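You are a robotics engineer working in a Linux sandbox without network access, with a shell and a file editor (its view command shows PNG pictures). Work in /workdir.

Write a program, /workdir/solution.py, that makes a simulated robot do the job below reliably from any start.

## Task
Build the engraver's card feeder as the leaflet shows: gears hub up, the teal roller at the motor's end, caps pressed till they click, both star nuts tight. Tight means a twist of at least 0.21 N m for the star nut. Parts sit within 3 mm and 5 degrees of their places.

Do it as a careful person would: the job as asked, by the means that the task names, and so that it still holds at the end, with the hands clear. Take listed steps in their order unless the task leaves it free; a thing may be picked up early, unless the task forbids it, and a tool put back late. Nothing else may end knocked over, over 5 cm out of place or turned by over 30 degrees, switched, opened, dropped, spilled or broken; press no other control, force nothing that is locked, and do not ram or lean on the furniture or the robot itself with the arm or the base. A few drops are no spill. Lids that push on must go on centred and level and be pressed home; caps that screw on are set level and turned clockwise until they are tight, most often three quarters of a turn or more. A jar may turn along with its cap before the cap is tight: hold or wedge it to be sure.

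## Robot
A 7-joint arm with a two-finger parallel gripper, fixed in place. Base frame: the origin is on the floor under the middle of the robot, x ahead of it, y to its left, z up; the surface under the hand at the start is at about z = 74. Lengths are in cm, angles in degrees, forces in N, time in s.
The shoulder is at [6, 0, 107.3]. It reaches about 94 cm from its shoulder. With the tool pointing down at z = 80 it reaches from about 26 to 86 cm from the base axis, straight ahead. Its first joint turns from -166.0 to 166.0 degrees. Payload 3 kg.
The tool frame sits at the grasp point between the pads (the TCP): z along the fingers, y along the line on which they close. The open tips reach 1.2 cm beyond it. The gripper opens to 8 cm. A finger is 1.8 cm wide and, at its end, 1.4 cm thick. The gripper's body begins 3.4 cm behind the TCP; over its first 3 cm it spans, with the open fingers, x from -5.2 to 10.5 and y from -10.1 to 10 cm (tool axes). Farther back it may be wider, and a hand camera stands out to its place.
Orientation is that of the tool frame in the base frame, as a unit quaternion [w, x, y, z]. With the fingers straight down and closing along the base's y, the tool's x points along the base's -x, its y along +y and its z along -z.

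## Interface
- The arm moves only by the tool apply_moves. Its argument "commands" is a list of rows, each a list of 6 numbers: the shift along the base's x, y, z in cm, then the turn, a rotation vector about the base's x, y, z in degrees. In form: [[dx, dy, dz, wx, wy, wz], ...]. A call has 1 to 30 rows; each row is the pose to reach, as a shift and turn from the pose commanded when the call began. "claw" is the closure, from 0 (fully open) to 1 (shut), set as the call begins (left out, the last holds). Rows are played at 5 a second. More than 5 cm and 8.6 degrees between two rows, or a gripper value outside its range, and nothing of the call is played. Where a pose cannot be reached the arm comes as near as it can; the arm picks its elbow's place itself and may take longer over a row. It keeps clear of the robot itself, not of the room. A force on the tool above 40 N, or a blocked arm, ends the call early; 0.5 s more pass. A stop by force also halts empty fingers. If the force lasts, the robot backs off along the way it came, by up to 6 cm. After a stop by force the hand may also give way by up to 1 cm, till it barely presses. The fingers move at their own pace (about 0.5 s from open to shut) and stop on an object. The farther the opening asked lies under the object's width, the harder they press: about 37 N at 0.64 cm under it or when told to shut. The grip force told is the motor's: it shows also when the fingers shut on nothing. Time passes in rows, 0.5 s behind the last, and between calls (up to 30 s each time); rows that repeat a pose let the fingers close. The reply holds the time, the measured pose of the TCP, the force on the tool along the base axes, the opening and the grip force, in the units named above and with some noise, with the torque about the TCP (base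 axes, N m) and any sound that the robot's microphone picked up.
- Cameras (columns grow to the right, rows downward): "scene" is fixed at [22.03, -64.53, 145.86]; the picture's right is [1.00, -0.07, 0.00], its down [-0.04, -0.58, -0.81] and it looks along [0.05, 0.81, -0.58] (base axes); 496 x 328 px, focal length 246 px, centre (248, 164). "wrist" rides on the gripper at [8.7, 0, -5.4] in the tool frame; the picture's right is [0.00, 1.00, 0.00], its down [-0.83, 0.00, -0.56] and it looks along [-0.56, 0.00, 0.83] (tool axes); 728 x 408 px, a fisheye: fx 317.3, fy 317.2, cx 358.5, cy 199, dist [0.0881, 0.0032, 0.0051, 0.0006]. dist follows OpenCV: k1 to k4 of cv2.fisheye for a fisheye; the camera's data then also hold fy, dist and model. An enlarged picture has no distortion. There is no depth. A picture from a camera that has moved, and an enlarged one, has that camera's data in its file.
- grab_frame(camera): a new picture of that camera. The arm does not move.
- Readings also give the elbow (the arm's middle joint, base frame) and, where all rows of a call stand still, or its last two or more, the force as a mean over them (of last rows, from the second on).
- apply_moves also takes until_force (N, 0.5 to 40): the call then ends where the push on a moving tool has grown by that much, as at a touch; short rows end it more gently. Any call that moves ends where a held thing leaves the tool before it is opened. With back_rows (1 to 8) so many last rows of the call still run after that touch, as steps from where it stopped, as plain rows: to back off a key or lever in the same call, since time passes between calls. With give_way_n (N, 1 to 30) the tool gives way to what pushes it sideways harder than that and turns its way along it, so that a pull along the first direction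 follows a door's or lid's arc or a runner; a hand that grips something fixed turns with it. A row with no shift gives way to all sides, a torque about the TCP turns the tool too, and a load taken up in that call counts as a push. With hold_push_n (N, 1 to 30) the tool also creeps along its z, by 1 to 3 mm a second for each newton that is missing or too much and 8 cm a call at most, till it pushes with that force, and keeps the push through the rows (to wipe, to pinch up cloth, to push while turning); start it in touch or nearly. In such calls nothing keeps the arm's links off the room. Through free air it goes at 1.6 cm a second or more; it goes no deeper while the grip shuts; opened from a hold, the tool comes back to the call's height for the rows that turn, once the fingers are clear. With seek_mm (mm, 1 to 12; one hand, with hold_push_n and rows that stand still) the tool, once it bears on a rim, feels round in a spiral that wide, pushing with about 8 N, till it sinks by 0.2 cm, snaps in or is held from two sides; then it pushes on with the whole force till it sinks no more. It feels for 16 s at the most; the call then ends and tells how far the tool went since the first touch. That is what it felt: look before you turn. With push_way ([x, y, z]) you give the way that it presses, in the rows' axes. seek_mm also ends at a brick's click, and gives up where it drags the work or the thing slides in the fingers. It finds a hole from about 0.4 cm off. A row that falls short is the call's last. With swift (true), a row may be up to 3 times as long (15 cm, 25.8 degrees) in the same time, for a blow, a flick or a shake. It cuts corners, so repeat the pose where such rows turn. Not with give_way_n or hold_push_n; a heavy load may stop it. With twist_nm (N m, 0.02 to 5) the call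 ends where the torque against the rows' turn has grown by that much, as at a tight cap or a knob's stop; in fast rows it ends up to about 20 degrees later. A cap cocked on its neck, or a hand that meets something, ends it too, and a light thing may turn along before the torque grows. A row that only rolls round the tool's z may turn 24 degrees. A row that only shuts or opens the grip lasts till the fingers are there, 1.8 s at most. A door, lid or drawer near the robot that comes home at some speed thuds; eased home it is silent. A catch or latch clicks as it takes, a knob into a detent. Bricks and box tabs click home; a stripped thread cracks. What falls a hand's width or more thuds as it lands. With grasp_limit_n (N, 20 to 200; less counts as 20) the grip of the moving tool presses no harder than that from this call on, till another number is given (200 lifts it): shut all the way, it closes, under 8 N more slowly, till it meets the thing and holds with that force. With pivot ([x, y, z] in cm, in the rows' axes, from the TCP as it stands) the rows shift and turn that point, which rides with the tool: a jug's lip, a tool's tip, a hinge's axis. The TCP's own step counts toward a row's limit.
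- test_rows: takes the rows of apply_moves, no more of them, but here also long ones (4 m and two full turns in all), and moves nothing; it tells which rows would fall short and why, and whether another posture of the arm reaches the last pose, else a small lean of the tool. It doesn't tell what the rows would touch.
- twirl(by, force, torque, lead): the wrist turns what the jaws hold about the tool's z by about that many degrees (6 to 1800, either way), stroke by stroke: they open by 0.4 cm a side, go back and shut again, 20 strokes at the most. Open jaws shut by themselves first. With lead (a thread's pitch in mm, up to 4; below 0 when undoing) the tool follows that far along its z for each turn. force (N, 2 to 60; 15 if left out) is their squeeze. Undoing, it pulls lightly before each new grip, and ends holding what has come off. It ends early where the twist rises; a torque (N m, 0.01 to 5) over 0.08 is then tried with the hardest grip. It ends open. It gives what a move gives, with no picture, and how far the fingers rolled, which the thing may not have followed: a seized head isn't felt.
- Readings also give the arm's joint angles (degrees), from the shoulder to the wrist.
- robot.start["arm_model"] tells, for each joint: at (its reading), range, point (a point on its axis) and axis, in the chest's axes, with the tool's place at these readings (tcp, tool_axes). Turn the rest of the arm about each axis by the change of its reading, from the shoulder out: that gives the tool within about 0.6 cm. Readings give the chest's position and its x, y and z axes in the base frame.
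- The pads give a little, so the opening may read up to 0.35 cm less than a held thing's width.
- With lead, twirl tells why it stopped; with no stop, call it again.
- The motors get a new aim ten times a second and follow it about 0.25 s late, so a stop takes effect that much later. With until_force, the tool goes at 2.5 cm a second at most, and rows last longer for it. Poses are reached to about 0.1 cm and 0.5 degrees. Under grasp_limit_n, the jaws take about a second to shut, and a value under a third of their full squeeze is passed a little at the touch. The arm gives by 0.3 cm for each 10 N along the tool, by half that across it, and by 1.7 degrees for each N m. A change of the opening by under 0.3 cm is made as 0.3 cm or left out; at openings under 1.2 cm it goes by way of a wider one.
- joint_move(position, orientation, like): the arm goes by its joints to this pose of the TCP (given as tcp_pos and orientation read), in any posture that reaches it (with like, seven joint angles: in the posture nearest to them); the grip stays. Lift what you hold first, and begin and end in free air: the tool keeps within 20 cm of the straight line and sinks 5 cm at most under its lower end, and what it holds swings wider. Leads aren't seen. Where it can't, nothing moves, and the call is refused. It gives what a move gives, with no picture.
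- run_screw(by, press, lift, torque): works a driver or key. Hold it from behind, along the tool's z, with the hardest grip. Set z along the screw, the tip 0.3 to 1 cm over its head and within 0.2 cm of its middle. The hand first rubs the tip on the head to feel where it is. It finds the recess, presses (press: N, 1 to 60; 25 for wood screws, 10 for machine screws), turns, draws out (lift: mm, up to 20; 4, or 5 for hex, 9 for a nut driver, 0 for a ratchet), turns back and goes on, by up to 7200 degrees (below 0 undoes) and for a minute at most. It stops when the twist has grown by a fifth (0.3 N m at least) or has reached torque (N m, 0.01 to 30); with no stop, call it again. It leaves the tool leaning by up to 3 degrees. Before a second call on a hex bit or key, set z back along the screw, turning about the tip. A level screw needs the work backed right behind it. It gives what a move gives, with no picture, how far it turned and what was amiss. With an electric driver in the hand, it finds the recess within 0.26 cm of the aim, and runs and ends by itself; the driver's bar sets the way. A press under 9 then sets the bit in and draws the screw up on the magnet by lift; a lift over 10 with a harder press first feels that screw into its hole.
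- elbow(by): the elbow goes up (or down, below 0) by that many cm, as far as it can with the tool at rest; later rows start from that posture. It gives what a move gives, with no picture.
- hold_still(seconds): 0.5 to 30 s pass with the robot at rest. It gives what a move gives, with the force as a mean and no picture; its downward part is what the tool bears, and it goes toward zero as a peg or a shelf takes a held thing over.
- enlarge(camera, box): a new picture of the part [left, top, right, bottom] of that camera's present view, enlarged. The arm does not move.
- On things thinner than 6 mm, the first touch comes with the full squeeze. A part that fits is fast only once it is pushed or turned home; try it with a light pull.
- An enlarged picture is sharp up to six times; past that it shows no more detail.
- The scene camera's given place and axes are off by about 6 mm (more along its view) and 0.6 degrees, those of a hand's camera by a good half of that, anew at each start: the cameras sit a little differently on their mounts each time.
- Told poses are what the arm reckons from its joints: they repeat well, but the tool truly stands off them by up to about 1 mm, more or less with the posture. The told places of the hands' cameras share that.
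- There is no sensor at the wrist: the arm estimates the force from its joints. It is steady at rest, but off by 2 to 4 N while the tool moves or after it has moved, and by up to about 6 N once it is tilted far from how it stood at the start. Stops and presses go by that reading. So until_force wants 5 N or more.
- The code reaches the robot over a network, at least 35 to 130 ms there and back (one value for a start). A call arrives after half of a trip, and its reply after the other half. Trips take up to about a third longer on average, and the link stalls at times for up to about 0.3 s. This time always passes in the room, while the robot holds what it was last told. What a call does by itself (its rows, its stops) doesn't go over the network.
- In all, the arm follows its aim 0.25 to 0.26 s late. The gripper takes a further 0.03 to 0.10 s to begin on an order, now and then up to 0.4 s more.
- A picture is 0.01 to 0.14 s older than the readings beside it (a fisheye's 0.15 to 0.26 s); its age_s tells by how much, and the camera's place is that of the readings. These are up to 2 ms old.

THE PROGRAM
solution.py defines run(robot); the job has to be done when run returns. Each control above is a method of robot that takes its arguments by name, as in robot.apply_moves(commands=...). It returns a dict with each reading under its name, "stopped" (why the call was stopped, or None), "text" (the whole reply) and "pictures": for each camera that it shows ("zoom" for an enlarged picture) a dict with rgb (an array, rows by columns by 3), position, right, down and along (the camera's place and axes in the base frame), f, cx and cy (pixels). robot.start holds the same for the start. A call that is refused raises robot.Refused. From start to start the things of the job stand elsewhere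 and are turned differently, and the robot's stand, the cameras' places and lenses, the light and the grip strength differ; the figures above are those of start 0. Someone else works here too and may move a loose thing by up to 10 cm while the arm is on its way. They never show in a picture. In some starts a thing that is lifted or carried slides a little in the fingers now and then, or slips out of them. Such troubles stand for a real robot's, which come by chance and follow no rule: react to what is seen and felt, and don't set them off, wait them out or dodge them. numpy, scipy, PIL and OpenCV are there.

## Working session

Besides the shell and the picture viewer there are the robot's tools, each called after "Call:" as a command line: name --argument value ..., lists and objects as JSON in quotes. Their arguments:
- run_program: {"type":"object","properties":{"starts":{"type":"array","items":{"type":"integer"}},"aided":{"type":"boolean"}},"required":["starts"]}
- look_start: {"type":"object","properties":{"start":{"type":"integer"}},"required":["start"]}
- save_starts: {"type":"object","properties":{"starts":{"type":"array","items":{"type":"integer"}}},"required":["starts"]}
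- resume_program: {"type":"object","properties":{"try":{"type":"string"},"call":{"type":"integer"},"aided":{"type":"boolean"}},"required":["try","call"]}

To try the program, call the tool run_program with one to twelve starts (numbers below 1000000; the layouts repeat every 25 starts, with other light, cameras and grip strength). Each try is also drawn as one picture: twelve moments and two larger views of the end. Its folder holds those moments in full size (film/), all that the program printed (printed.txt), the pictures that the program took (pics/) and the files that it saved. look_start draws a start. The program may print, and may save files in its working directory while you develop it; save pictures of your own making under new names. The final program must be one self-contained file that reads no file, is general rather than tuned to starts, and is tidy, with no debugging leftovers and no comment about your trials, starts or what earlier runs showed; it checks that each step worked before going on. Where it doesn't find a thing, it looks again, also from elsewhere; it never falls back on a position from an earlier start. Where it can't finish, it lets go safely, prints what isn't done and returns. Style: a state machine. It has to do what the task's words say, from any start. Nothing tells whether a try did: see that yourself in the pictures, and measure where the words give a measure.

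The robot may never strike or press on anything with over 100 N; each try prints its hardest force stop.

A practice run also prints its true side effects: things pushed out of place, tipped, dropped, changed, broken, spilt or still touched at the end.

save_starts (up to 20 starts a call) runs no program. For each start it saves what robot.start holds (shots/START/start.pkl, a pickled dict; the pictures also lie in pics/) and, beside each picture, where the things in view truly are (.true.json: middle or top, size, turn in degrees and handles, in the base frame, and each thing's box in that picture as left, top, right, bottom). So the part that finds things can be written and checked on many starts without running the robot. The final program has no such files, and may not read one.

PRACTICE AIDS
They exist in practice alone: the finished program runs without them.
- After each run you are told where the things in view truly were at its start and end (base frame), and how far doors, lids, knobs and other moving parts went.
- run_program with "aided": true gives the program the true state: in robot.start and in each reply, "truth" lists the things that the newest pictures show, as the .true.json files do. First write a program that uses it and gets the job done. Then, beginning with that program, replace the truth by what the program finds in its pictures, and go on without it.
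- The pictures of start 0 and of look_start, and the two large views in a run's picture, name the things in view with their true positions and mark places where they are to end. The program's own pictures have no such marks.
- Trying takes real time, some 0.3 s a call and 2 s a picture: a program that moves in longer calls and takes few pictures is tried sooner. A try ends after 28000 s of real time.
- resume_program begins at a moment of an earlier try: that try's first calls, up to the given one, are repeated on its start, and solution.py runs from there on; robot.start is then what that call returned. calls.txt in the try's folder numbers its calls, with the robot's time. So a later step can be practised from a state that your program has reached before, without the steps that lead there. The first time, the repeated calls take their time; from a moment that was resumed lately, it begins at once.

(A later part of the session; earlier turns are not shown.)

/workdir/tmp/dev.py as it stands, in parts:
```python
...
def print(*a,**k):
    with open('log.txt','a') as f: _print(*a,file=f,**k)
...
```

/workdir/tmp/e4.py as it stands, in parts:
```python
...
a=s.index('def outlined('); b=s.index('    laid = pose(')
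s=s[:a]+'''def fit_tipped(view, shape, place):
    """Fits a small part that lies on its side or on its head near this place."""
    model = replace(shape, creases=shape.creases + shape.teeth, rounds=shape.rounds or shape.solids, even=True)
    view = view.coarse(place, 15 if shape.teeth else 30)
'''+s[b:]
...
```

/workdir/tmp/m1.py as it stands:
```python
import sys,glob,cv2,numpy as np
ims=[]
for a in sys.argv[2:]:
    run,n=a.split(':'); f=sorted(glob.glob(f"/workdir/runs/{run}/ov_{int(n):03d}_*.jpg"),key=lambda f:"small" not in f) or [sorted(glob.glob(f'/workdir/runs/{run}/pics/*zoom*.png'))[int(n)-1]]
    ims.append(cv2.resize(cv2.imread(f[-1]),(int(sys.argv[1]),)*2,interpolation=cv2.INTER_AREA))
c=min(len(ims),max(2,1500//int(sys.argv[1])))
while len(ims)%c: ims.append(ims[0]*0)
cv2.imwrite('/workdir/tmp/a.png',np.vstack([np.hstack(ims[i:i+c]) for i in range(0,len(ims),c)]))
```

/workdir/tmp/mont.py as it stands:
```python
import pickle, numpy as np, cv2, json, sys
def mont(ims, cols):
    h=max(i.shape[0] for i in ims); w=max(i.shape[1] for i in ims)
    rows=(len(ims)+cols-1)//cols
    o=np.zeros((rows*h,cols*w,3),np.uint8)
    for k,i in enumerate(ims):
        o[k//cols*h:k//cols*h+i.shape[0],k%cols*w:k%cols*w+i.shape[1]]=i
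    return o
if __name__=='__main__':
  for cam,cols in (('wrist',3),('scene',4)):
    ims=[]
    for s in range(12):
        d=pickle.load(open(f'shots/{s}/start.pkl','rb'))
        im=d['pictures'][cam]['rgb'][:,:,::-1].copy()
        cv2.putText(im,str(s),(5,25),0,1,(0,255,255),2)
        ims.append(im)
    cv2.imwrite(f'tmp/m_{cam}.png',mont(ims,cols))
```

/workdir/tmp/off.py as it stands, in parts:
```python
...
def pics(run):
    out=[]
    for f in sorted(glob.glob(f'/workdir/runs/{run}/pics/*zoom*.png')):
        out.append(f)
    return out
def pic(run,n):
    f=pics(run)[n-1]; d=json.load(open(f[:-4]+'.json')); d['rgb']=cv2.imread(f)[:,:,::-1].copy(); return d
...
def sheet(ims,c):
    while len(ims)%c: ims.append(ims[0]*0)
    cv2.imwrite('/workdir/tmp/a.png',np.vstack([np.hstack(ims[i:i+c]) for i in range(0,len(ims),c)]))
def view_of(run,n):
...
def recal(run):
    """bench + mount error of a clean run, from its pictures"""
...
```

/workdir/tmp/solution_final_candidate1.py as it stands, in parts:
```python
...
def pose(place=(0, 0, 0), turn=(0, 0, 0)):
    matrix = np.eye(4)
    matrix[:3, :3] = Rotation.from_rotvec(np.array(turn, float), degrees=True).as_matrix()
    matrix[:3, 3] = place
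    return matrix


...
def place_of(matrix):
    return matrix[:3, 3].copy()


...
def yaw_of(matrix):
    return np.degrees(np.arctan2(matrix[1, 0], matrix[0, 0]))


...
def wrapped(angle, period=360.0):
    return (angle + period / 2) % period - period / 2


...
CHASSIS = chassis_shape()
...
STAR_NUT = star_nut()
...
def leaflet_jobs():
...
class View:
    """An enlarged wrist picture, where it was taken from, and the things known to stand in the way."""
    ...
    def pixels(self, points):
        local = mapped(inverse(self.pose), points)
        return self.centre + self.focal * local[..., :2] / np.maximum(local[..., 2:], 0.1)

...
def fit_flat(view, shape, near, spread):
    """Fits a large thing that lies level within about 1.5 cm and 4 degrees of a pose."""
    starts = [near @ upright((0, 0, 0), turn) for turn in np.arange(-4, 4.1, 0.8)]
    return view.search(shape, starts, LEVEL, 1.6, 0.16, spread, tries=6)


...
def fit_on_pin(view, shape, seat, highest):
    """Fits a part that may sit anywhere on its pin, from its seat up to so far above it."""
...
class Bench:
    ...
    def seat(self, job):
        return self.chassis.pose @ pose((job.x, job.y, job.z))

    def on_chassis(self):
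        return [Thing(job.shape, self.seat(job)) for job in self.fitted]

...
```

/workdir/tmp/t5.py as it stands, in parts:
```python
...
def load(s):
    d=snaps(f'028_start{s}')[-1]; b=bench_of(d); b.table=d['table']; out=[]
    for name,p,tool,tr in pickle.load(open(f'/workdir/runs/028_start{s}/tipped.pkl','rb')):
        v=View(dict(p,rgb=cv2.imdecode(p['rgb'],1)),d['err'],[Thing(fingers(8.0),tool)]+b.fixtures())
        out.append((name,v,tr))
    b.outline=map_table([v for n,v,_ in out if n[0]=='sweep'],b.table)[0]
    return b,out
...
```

```bash
cd /workdir/tmp && cat > t50.py <<'E'
import sys,glob,json,numpy as np
for d in sorted(glob.glob(f'/workdir/runs/{sys.argv[1]}_*')):
    calls=[l.split() for l in open(d+'/calls.txt')]
    idx=[i for i,c in enumerate(calls) if c[3]=='enlarge']
    J=[json.load(open(f)) for f in sorted(glob.glob(d+'/pics/*zoom*.json'))]
    assert len(idx)==len(J),(len(idx),len(J))
    out=[]
    for n,(i,j) in enumerate(zip(idx,J),1):
        if n>17 and j['f']<620 and j['position'][2]>98:
            between=''.join(c[3][0] for c in calls[idx[n-2]+1:i])
            out.append(f"v{n}(z{j['position'][2]:.0f} f{j['f']:.0f}; prev z{J[n-2]['position'][2]:.0f} f{J[n-2]['f']:.0f}; {between})")
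    print(d[-3:],len(J),' '.join(out))
E
python3 t50.py 046; echo; python3 t50.py 045
```

```text
200 114 v35(z105 f492; prev z89 f897; aaaaaaah) v40(z99 f537; prev z90 f1798; ah) v59(z105 f493; prev z89 f900; aah) v95(z99 f534; prev z90 f1394; ah) v97(z105 f493; prev z82 f442; aaaah) v98(z99 f534; prev z105 f493; ah)
201 115 v41(z99 f536; prev z90 f1813; ah) v51(z105 f492; prev z89 f896; aaaaaaah) v73(z105 f492; prev z89 f897; aaaaaaah) v97(z98 f531; prev z90 f1377; ah) v109(z105 f492; prev z87 f806; aaaaaaaaaah)
202 112 v38(z99 f534; prev z90 f1813; ah) v86(z105 f492; prev z93 f970; aaaaaaaaaaah) v92(z98 f531; prev z90 f1395; ah) v98(z105 f492; prev z88 f862; aaaaaaaaaah) v106(z105 f493; prev z88 f850; aaaaaaaaaah)
203 108 v23(z105 f493; prev z89 f897; aaaaaaah) v92(z99 f536; prev z90 f1386; ah)
204 106 v38(z99 f537; prev z90 f1798; ah)
205 108 v38(z99 f534; prev z90 f1798; ah) v90(z99 f532; prev z90 f1386; ah) v102(z105 f493; prev z94 f974; aaaaaaaaaaah)
206 108 v35(z105 f492; prev z89 f897; aaaaaaah) v92(z99 f532; prev z90 f1394; ah)
207 109 v36(z105 f492; prev z89 f896; aah) v41(z98 f532; prev z90 f1827; ah) v93(z100 f616; prev z90 f1386; ah)
208 111 v38(z99 f537; prev z90 f1814; ah) v94(z105 f493; prev z79 f666; aaaaaaah)
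209 106 v38(z99 f536; prev z90 f1798; ah) v90(z98 f529; prev z90 f1377; ah)
210 108 v38(z98 f532; prev z90 f1798; ah) v90(z98 f529; prev z90 f1386; ah) v102(z105 f493; prev z88 f858; aaaaaaaaaah)
211 107 v38(z98 f534; prev z90 f1813; ah) v90(z98 f536; prev z90 f1387; ah)

186 109 v38(z98 f534; prev z90 f1813; ah) v90(z98 f532; prev z90 f1377; ah) v97(z105 f492; prev z89 f904; aah)
187 108 v40(z99 f536; prev z90 f1783; ah) v92(z98 f531; prev z90 f1377; ah)
188 109 v38(z98 f534; prev z90 f1798; ah) v91(z100 f614; prev z90 f1377; ah) v97(z105 f492; prev z88 f858; aaaaaaaaaah)
189 108 v38(z99 f532; prev z90 f1798; ah) v90(z98 f616; prev z90 f1386; ah) v102(z105 f496; prev z88 f858; aaaaaaaaaah)
190 108 v38(z99 f534; prev z90 f1814; ah) v90(z98 f616; prev z90 f1386; ah) v102(z105 f492; prev z87 f806; aaaaaaaaaah)
191 109 v38(z99 f536; prev z90 f1813; ah) v49(z105 f493; prev z89 f896; aah)
192 106 v38(z99 f536; prev z90 f1800; ah) v90(z98 f531; prev z90 f1377; ah)
193 109 v32(z105 f495; prev z89 f885; aah) v41(z99 f534; prev z90 f1798; ah) v93(z98 f531; prev z90 f1379; ah)
194 115 v38(z99 f536; prev z90 f1798; ah) v90(z105 f493; prev z85 f2144; aaaaaah) v96(z98 f603; prev z90 f1387; ah) v98(z105 f493; prev z82 f571; aaaaaaah)
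197 109 v92(z105 f492; prev z83 f484; aaaaaaaah)
198 114 v42(z99 f532; prev z90 f1785; ah) v94(z99 f532; prev z90 f1377; ah) v106(z105 f493; prev z88 f861; aaaaaaaaaah)
199 106 v38(z99 f534; prev z90 f1814; ah)
```

```bash
cd /workdir && python3 tmp/m1.py 250 046_start200:34 046_start200:35 046_start200:36 046_start200:95 046_start200:96 046_start200:97 046_start201:50 046_start201:51 046_start201:52 046_start201:72 046_start201:73 046_start201:74 046_start203:22 046_start203:23 046_start203:24 046_start206:34 046_start206:35 046_start206:36 046_start208:92 046_start208:93 046_start208:94 046_start202:85 046_start202:86 046_start202:87 && cp tmp/a.png tmp/slips046.png
python3 - <<'E'
import glob,json,numpy as np
for s,ns in {200:[35,97],201:[51,73,109],202:[86,98,106],203:[23],205:[102],206:[35],208:[94],210:[102]}.items():
    d=f'/workdir/runs/046_start{s}'
    calls=[l.split() for l in open(d+'/calls.txt')]
    idx=[i for i,c in enumerate(calls) if c[3]=='enlarge']
    for n in ns:
        t=[float(c[1]) for c in calls[idx[n-2]:idx[n-1]]]
        print(s,n,np.round(np.diff(t),1).tolist())
E
```

```text
200 35 [1.8, 1.7, 1.0, 0.9, 2.7, 1.1, 1.4, 1.0]
200 97 [1.0, 1.4, 0.9, 1.6, 1.0]
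201 51 [2.1, 1.8, 1.5, 1.0, 0.7, 1.2, 1.6, 1.1]
201 73 [3.6, 1.8, 1.1, 1.0, 1.5, 1.0, 2.5, 1.1]
201 109 [1.5, 1.8, 1.0, 1.2, 2.4, 2.2, 1.0, 1.0, 1.0, 1.4, 1.2]
202 86 [3.5, 1.8, 1.0, 1.0, 5.3, 3.3, 2.3, 1.0, 1.1, 1.0, 1.7, 1.1]
202 98 [1.3, 1.8, 1.0, 1.0, 2.5, 2.2, 1.0, 1.0, 1.0, 1.4, 1.1]
202 106 [1.3, 1.8, 1.5, 1.0, 2.4, 2.2, 1.1, 1.1, 1.0, 1.4, 1.1]
203 23 [2.3, 1.8, 0.9, 1.1, 1.9, 1.0, 2.0, 1.0]
205 102 [1.9, 2.0, 1.1, 1.0, 5.3, 2.9, 2.2, 1.0, 1.1, 1.0, 1.9, 1.1]
206 35 [2.0, 1.8, 1.0, 0.9, 2.8, 1.1, 1.4, 1.1]
208 94 [1.0, 3.9, 2.1, 1.0, 0.9, 1.0, 2.1, 1.0]
210 102 [1.4, 1.7, 1.0, 0.9, 2.5, 2.1, 1.0, 1.0, 1.1, 1.3, 1.1]
```

View /workdir/tmp/slips046.png

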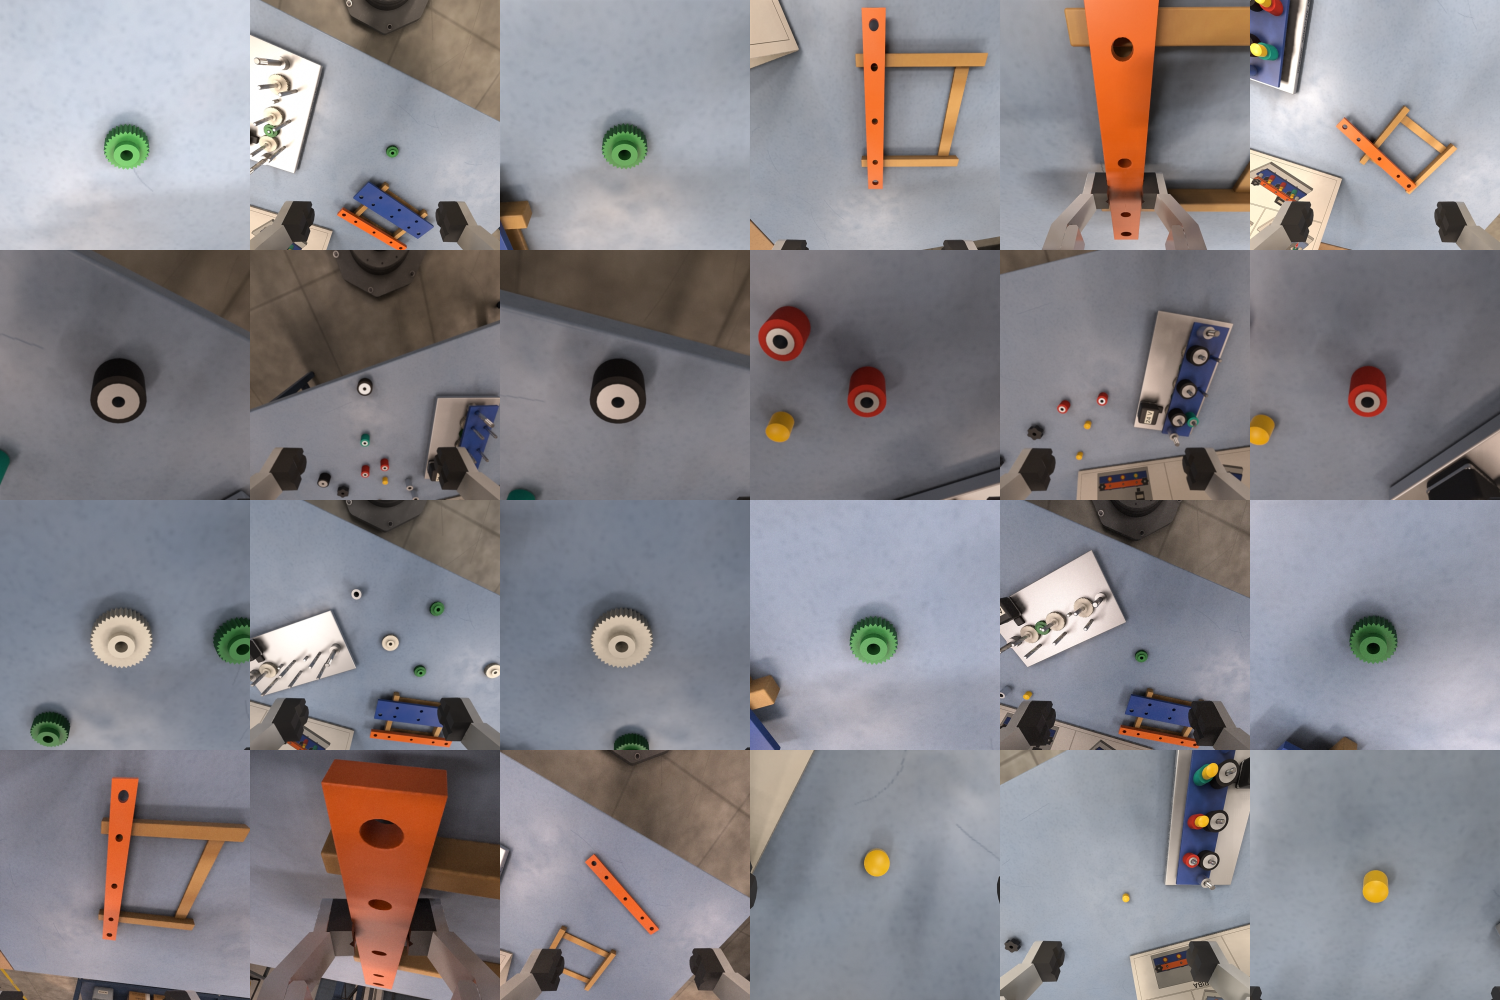

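```bash
cd /workdir/tmp; cat > t51.py <<'E'
from off import *
import os
ims=[];gs=[]
for d in sorted(glob.glob(f'/workdir/runs/{sys.argv[1]}_*')):
    run=os.path.basename(d)
    calls=[l.split() for l in open(d+'/calls.txt')]
    idx=[i for i,c in enumerate(calls) if c[3]=='enlarge']
    J=[json.load(open(f)) for f in sorted(glob.glob(d+'/pics/*zoom*.json'))]
    b,err=recal(run); jobs=leaflet_jobs()
    firsts=[n for n in range(2,len(idx)+1) if any(c[3]=='twirl' for c in calls[idx[n-2]:idx[n-1]])]
    line=[]
    for n0 in firsts:
        v=View(pic(run,n0-2),err)
        job=min(jobs[-2:],key=lambda j:np.linalg.norm(View(pic(run,n0),err).pixels(place_of(b.seat(j)))-364))
        b.fitted=jobs[:jobs.index(job)]
        seq=[]; n=n0
        while n<=len(J) and J[n-1]['f']>1100:
            v=View(pic(run,n),err,b.on_chassis()+[b.chassis]); f=fit_on_pin(v,STAR_NUT,b.seat(job),job.pin_top-job.z)
            seq.append((yaw_of(f.pose),f.pose[2,3],f.score)); n+=1
        fol=[wrapped(a[0]-c[0]-20,60)+20 for a,c in zip(seq,seq[1:])]
        line.append(f"z {seq[-1][1]:.2f} fit {seq[-1][2]:.2f} followed {np.round(fol,1).tolist()}")
        im=cv2.resize(v.rgb[:,:,::-1],(250,250),interpolation=cv2.INTER_AREA); cv2.putText(im,run[-3:],(3,16),0,.6,(0,255,255),2); ims.append(im)
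    print(run[-3:],' | '.join(line),flush=True)
    deck=next(n for n in range(30,len(J)) if J[n-1]['f']<700 and 96<J[n-1]['position'][2]<103 and J[n-2]['f']>1700)
    im=cv2.resize(pic(run,deck+2)['rgb'][:,:,::-1],(375,375),interpolation=cv2.INTER_AREA); cv2.putText(im,run[-3:],(3,16),0,.6,(0,255,255),2); gs.append(im)
sheet(ims,6); os.replace('/workdir/tmp/a.png','/workdir/tmp/nuts.png'); sheet(gs,4); os.replace('/workdir/tmp/a.png','/workdir/tmp/gears.png')
E
timeout 570 python3 t51.py 046
```

```text
200 z 80.73 fit 0.84 followed [14.0, 1.1] | z 80.70 fit 0.83 followed [14.5, 1.4]
201 z 80.71 fit 0.84 followed [10.0, 1.5] | z 80.70 fit 0.77 followed [15.7, 1.7]
202 z 80.69 fit 0.88 followed [13.3, 1.4] | z 80.67 fit 0.92 followed [10.8, 1.7]
203 z 80.68 fit 0.78 followed [5.7, 1.4] | z 80.69 fit 0.93 followed [17.1, 2.1]
204 z 80.69 fit 0.82 followed [15.1, 3.8] | z 81.42 fit 0.29 followed [38.6, 4.1]
205 z 80.70 fit 0.92 followed [13.7, 0.5] | z 80.71 fit 0.87 followed [16.9, 2.0]
206 z 80.74 fit 0.87 followed [15.2, 1.9] | z 80.73 fit 0.95 followed [16.4, 1.4]
207 z 80.70 fit 0.88 followed [17.2, 2.3] | z 80.69 fit 0.81 followed [13.2, 1.2]
208 z 80.78 fit 0.83 followed [14.3, 1.1] | z 80.70 fit 0.81 followed [8.6, 1.8]
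209 z 80.71 fit 0.84 followed [15.7, 1.3] | z 80.69 fit 0.84 followed [11.7, 1.5]
210 z 80.66 fit 0.94 followed [15.8, 1.4] | z 80.69 fit 0.81 followed [14.5, 1.3]
211 z 80.72 fit 0.83 followed [18.0, 1.3] | z 80.71 fit 0.78 followed [16.4, 2.3]
```

View /workdir/tmp/nuts.png

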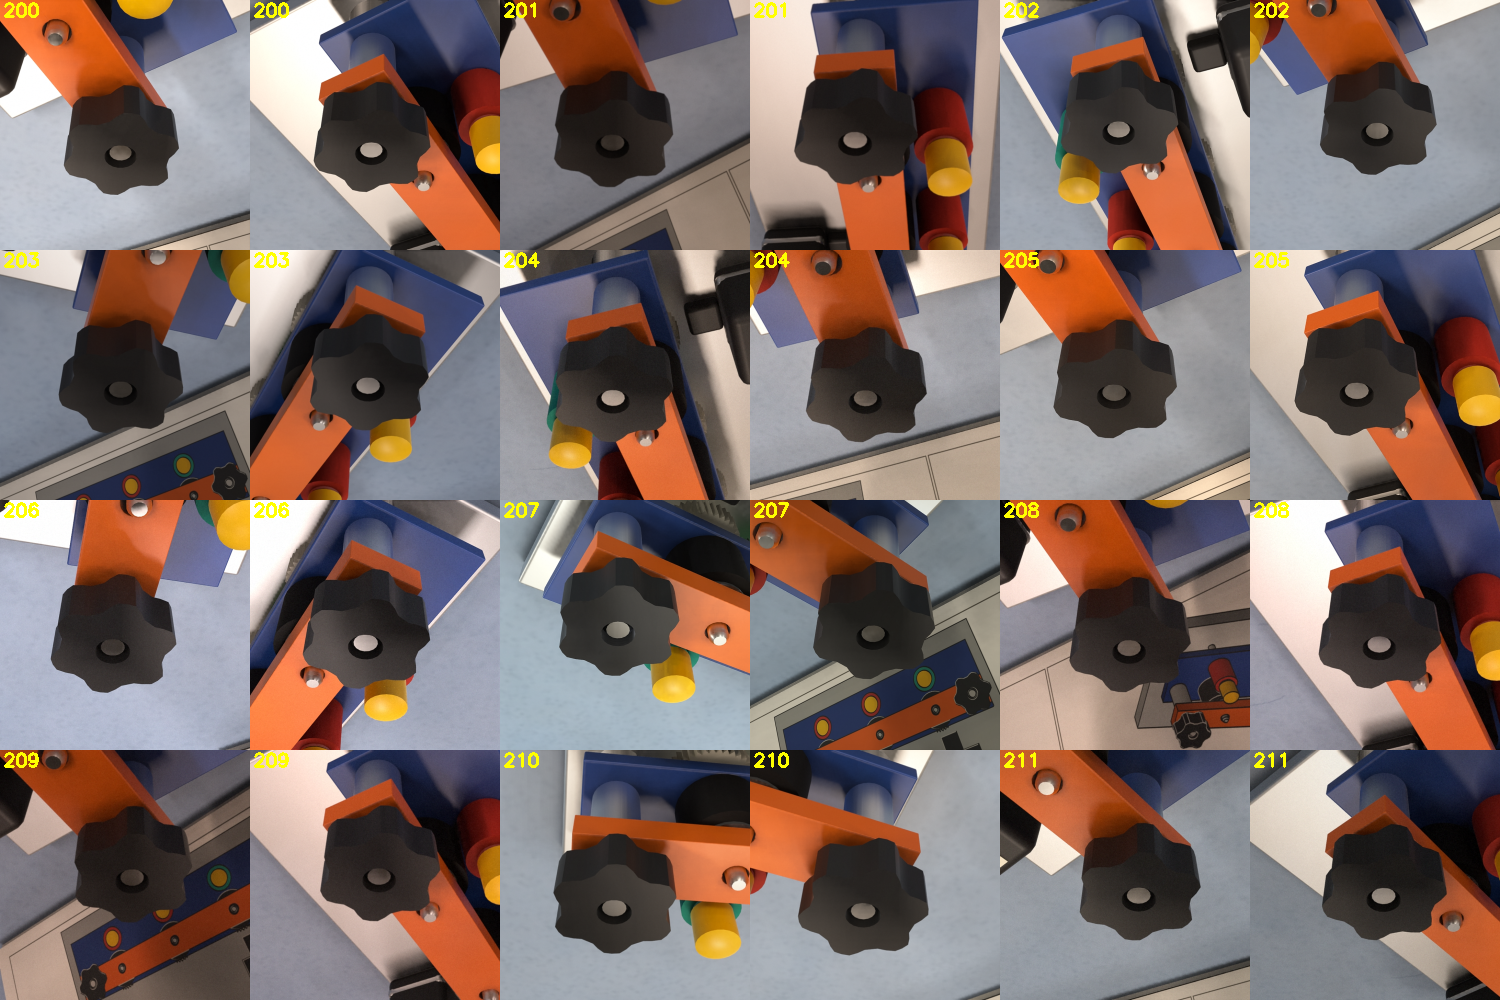

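View /workdir/tmp/gears.png

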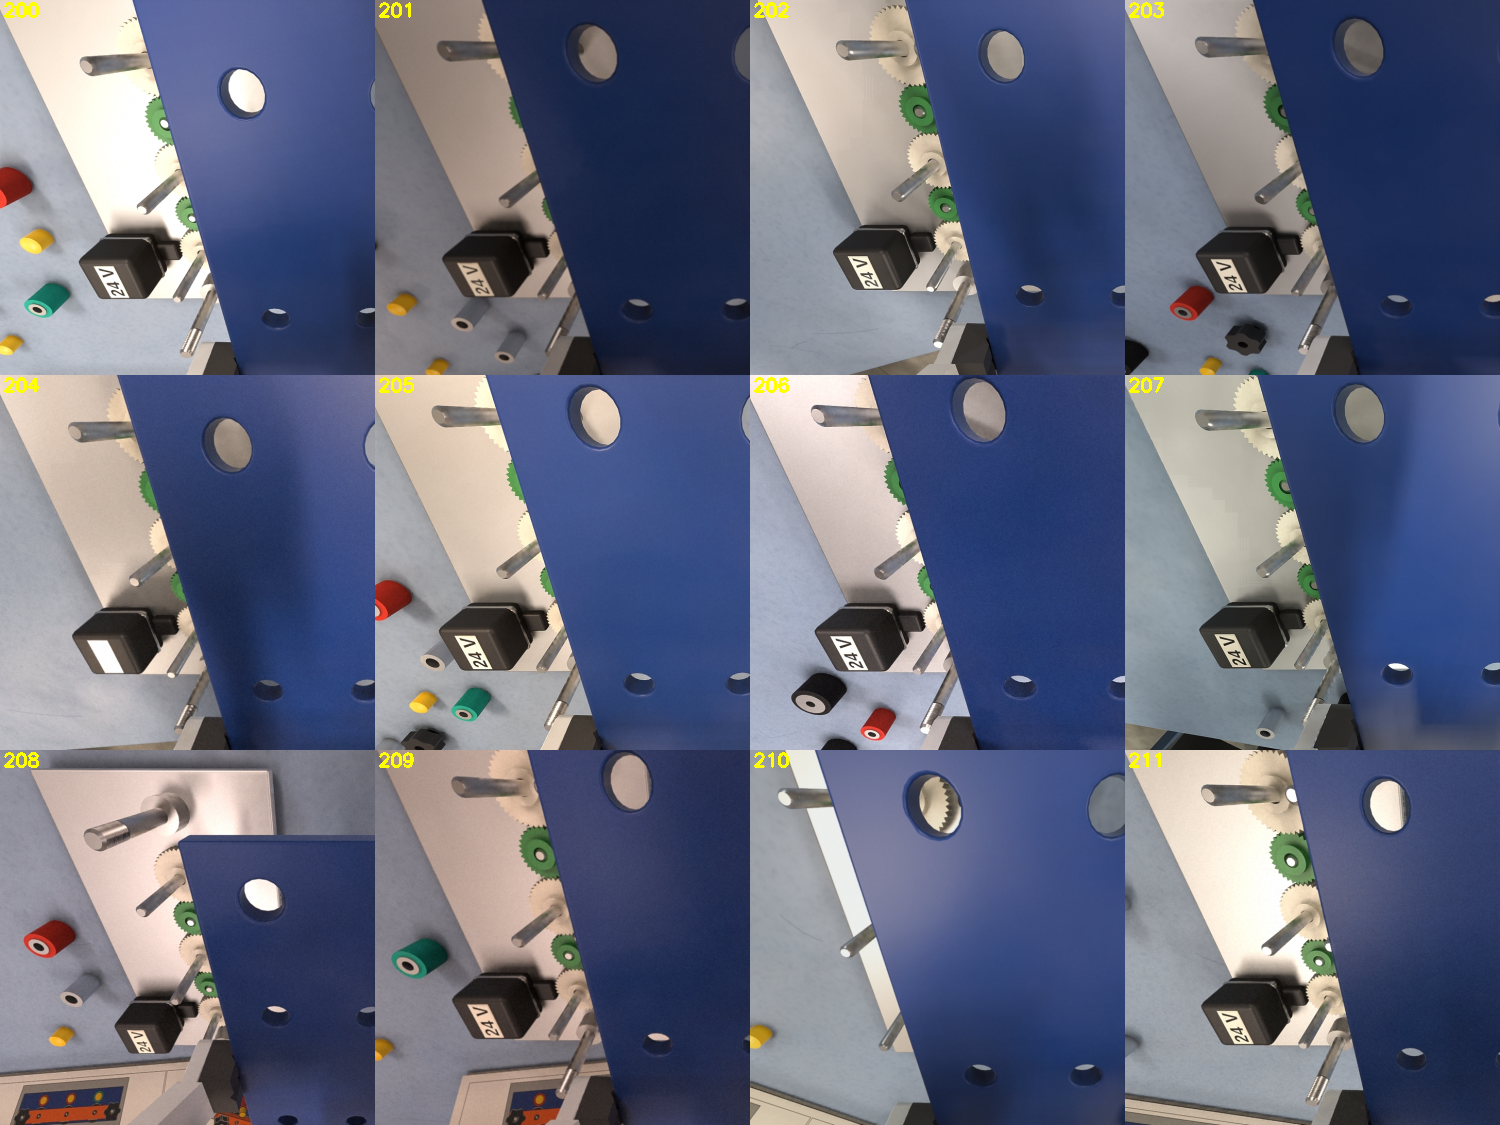

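```bash
cd /workdir/tmp && cat > t52.py <<'E'
from off import *
import os
gs=[]
for d in sorted(glob.glob('/workdir/runs/046_*')):
    run=os.path.basename(d)
    J=[json.load(open(f)) for f in sorted(glob.glob(d+'/pics/*zoom*.json'))]
    deck=next(n for n in range(30,len(J)) if J[n-1]['f']<700 and 96<J[n-1]['position'][2]<103 and J[n-2]['f']>1700)
    for k in (3,1):
        im=cv2.resize(pic(run,deck-k)['rgb'][:,:,::-1],(300,300),interpolation=cv2.INTER_AREA); cv2.putText(im,run[-3:],(3,16),0,.6,(0,0,255),2); gs.append(im)
sheet(gs,6); os.replace('/workdir/tmp/a.png','/workdir/tmp/gears.png')
run='046_start204'; b,err=recal(run); jobs=leaflet_jobs(); N=len(pics(run))
b.fitted=jobs[:19]
f=fit_flat(View(pic(run,N-4),err,b.on_chassis()),CHASSIS,b.chassis.pose,(1,1,.05,.1,.1,3)); print('chassis',f.score,place_of(f.pose)-place_of(b.chassis.pose)); b.chassis.pose=f.pose
for n in (N-2,N-1,N):
    f=fit_on_pin(View(pic(run,n),err,b.on_chassis()+[b.chassis]),STAR_NUT,b.seat(jobs[-1]),jobs[-1].pin_top-jobs[-1].z); print(n,round(f.score,2),round(f.pose[2,3],2),round(yaw_of(f.pose),1))
E
timeout 500 python3 t52.py
```

```text
chassis 0.939130425453186 [-0.23095273  0.00406281 -0.03152739]
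104 0.89 80.72 79.0
105 0.85 80.71 65.4
106 0.8 80.7 63.3
```

View /workdir/tmp/gears.png

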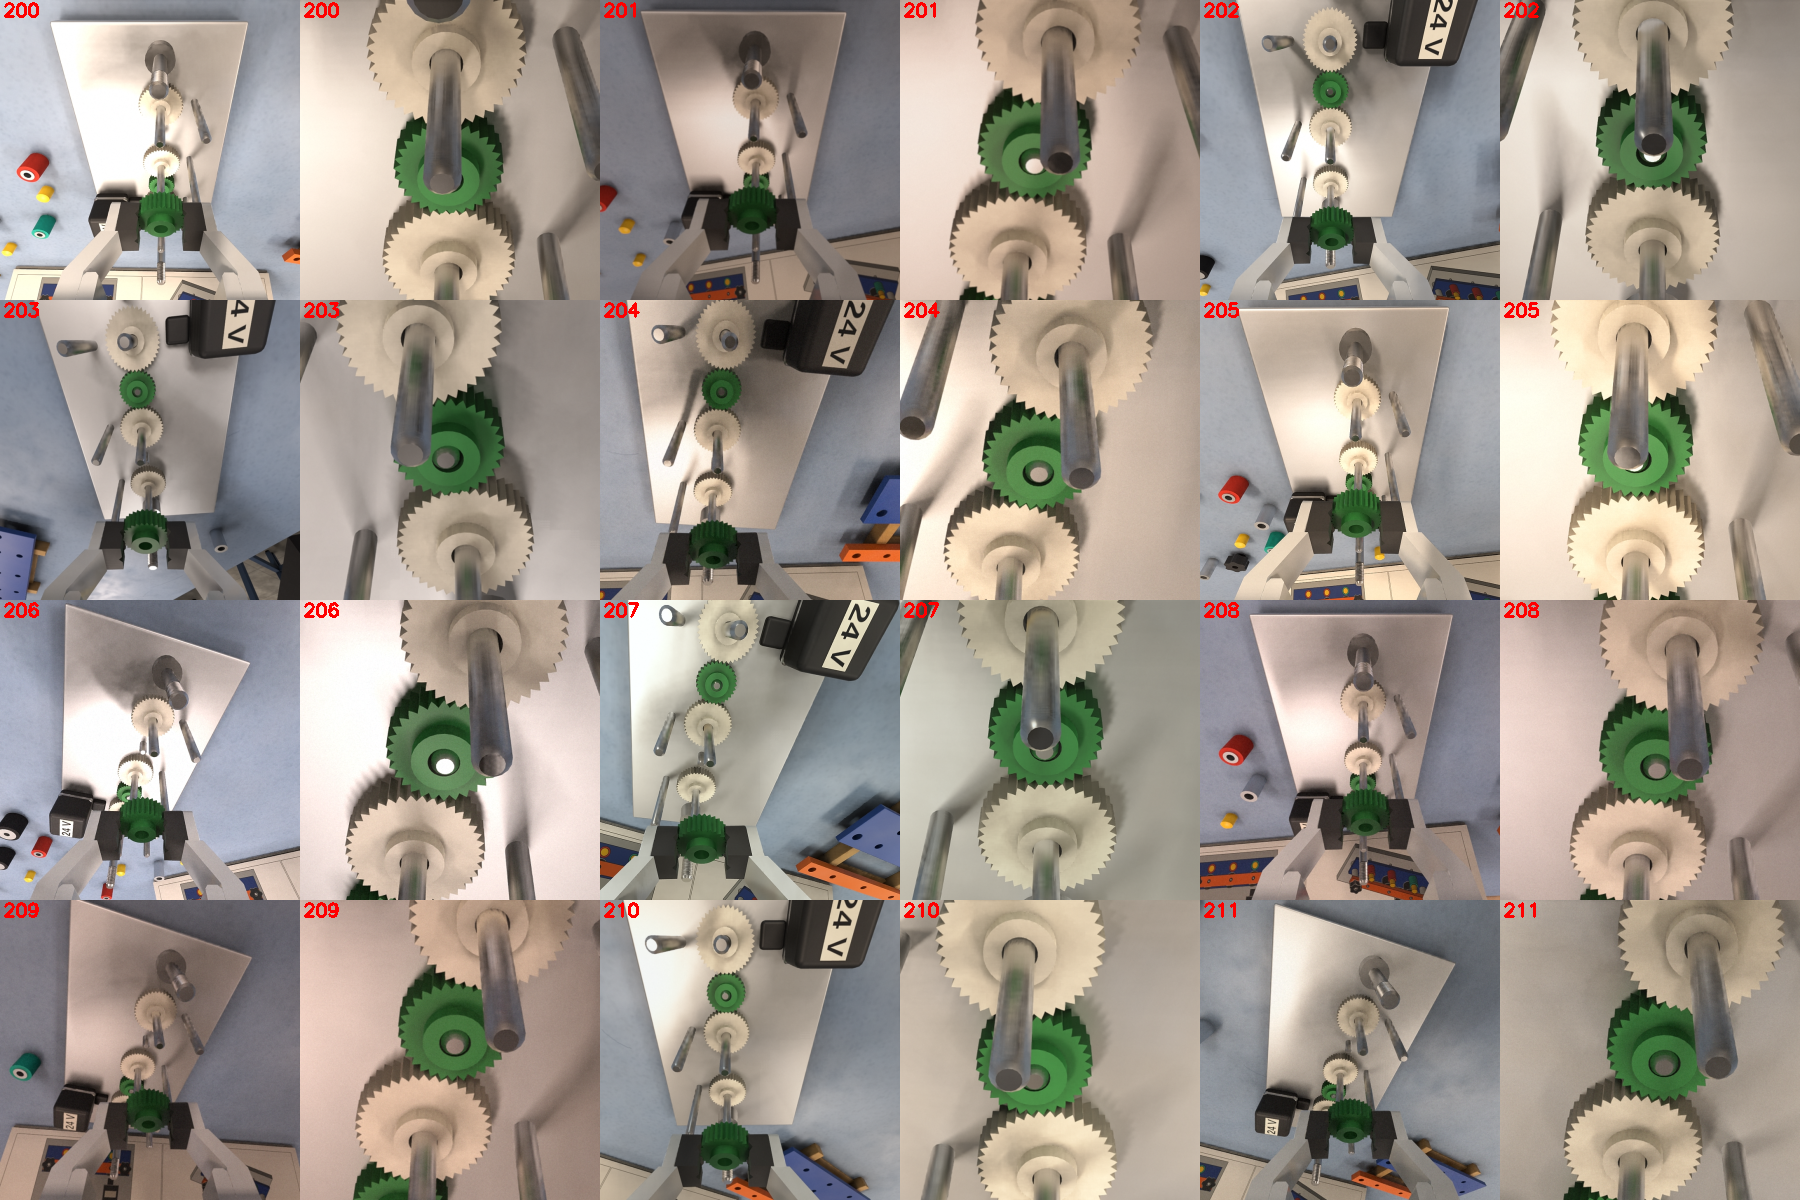

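```bash
cd /workdir; md5sum solution.py
```

```text
bfd664e75130a450cf36f313af0267e1  solution.py
```

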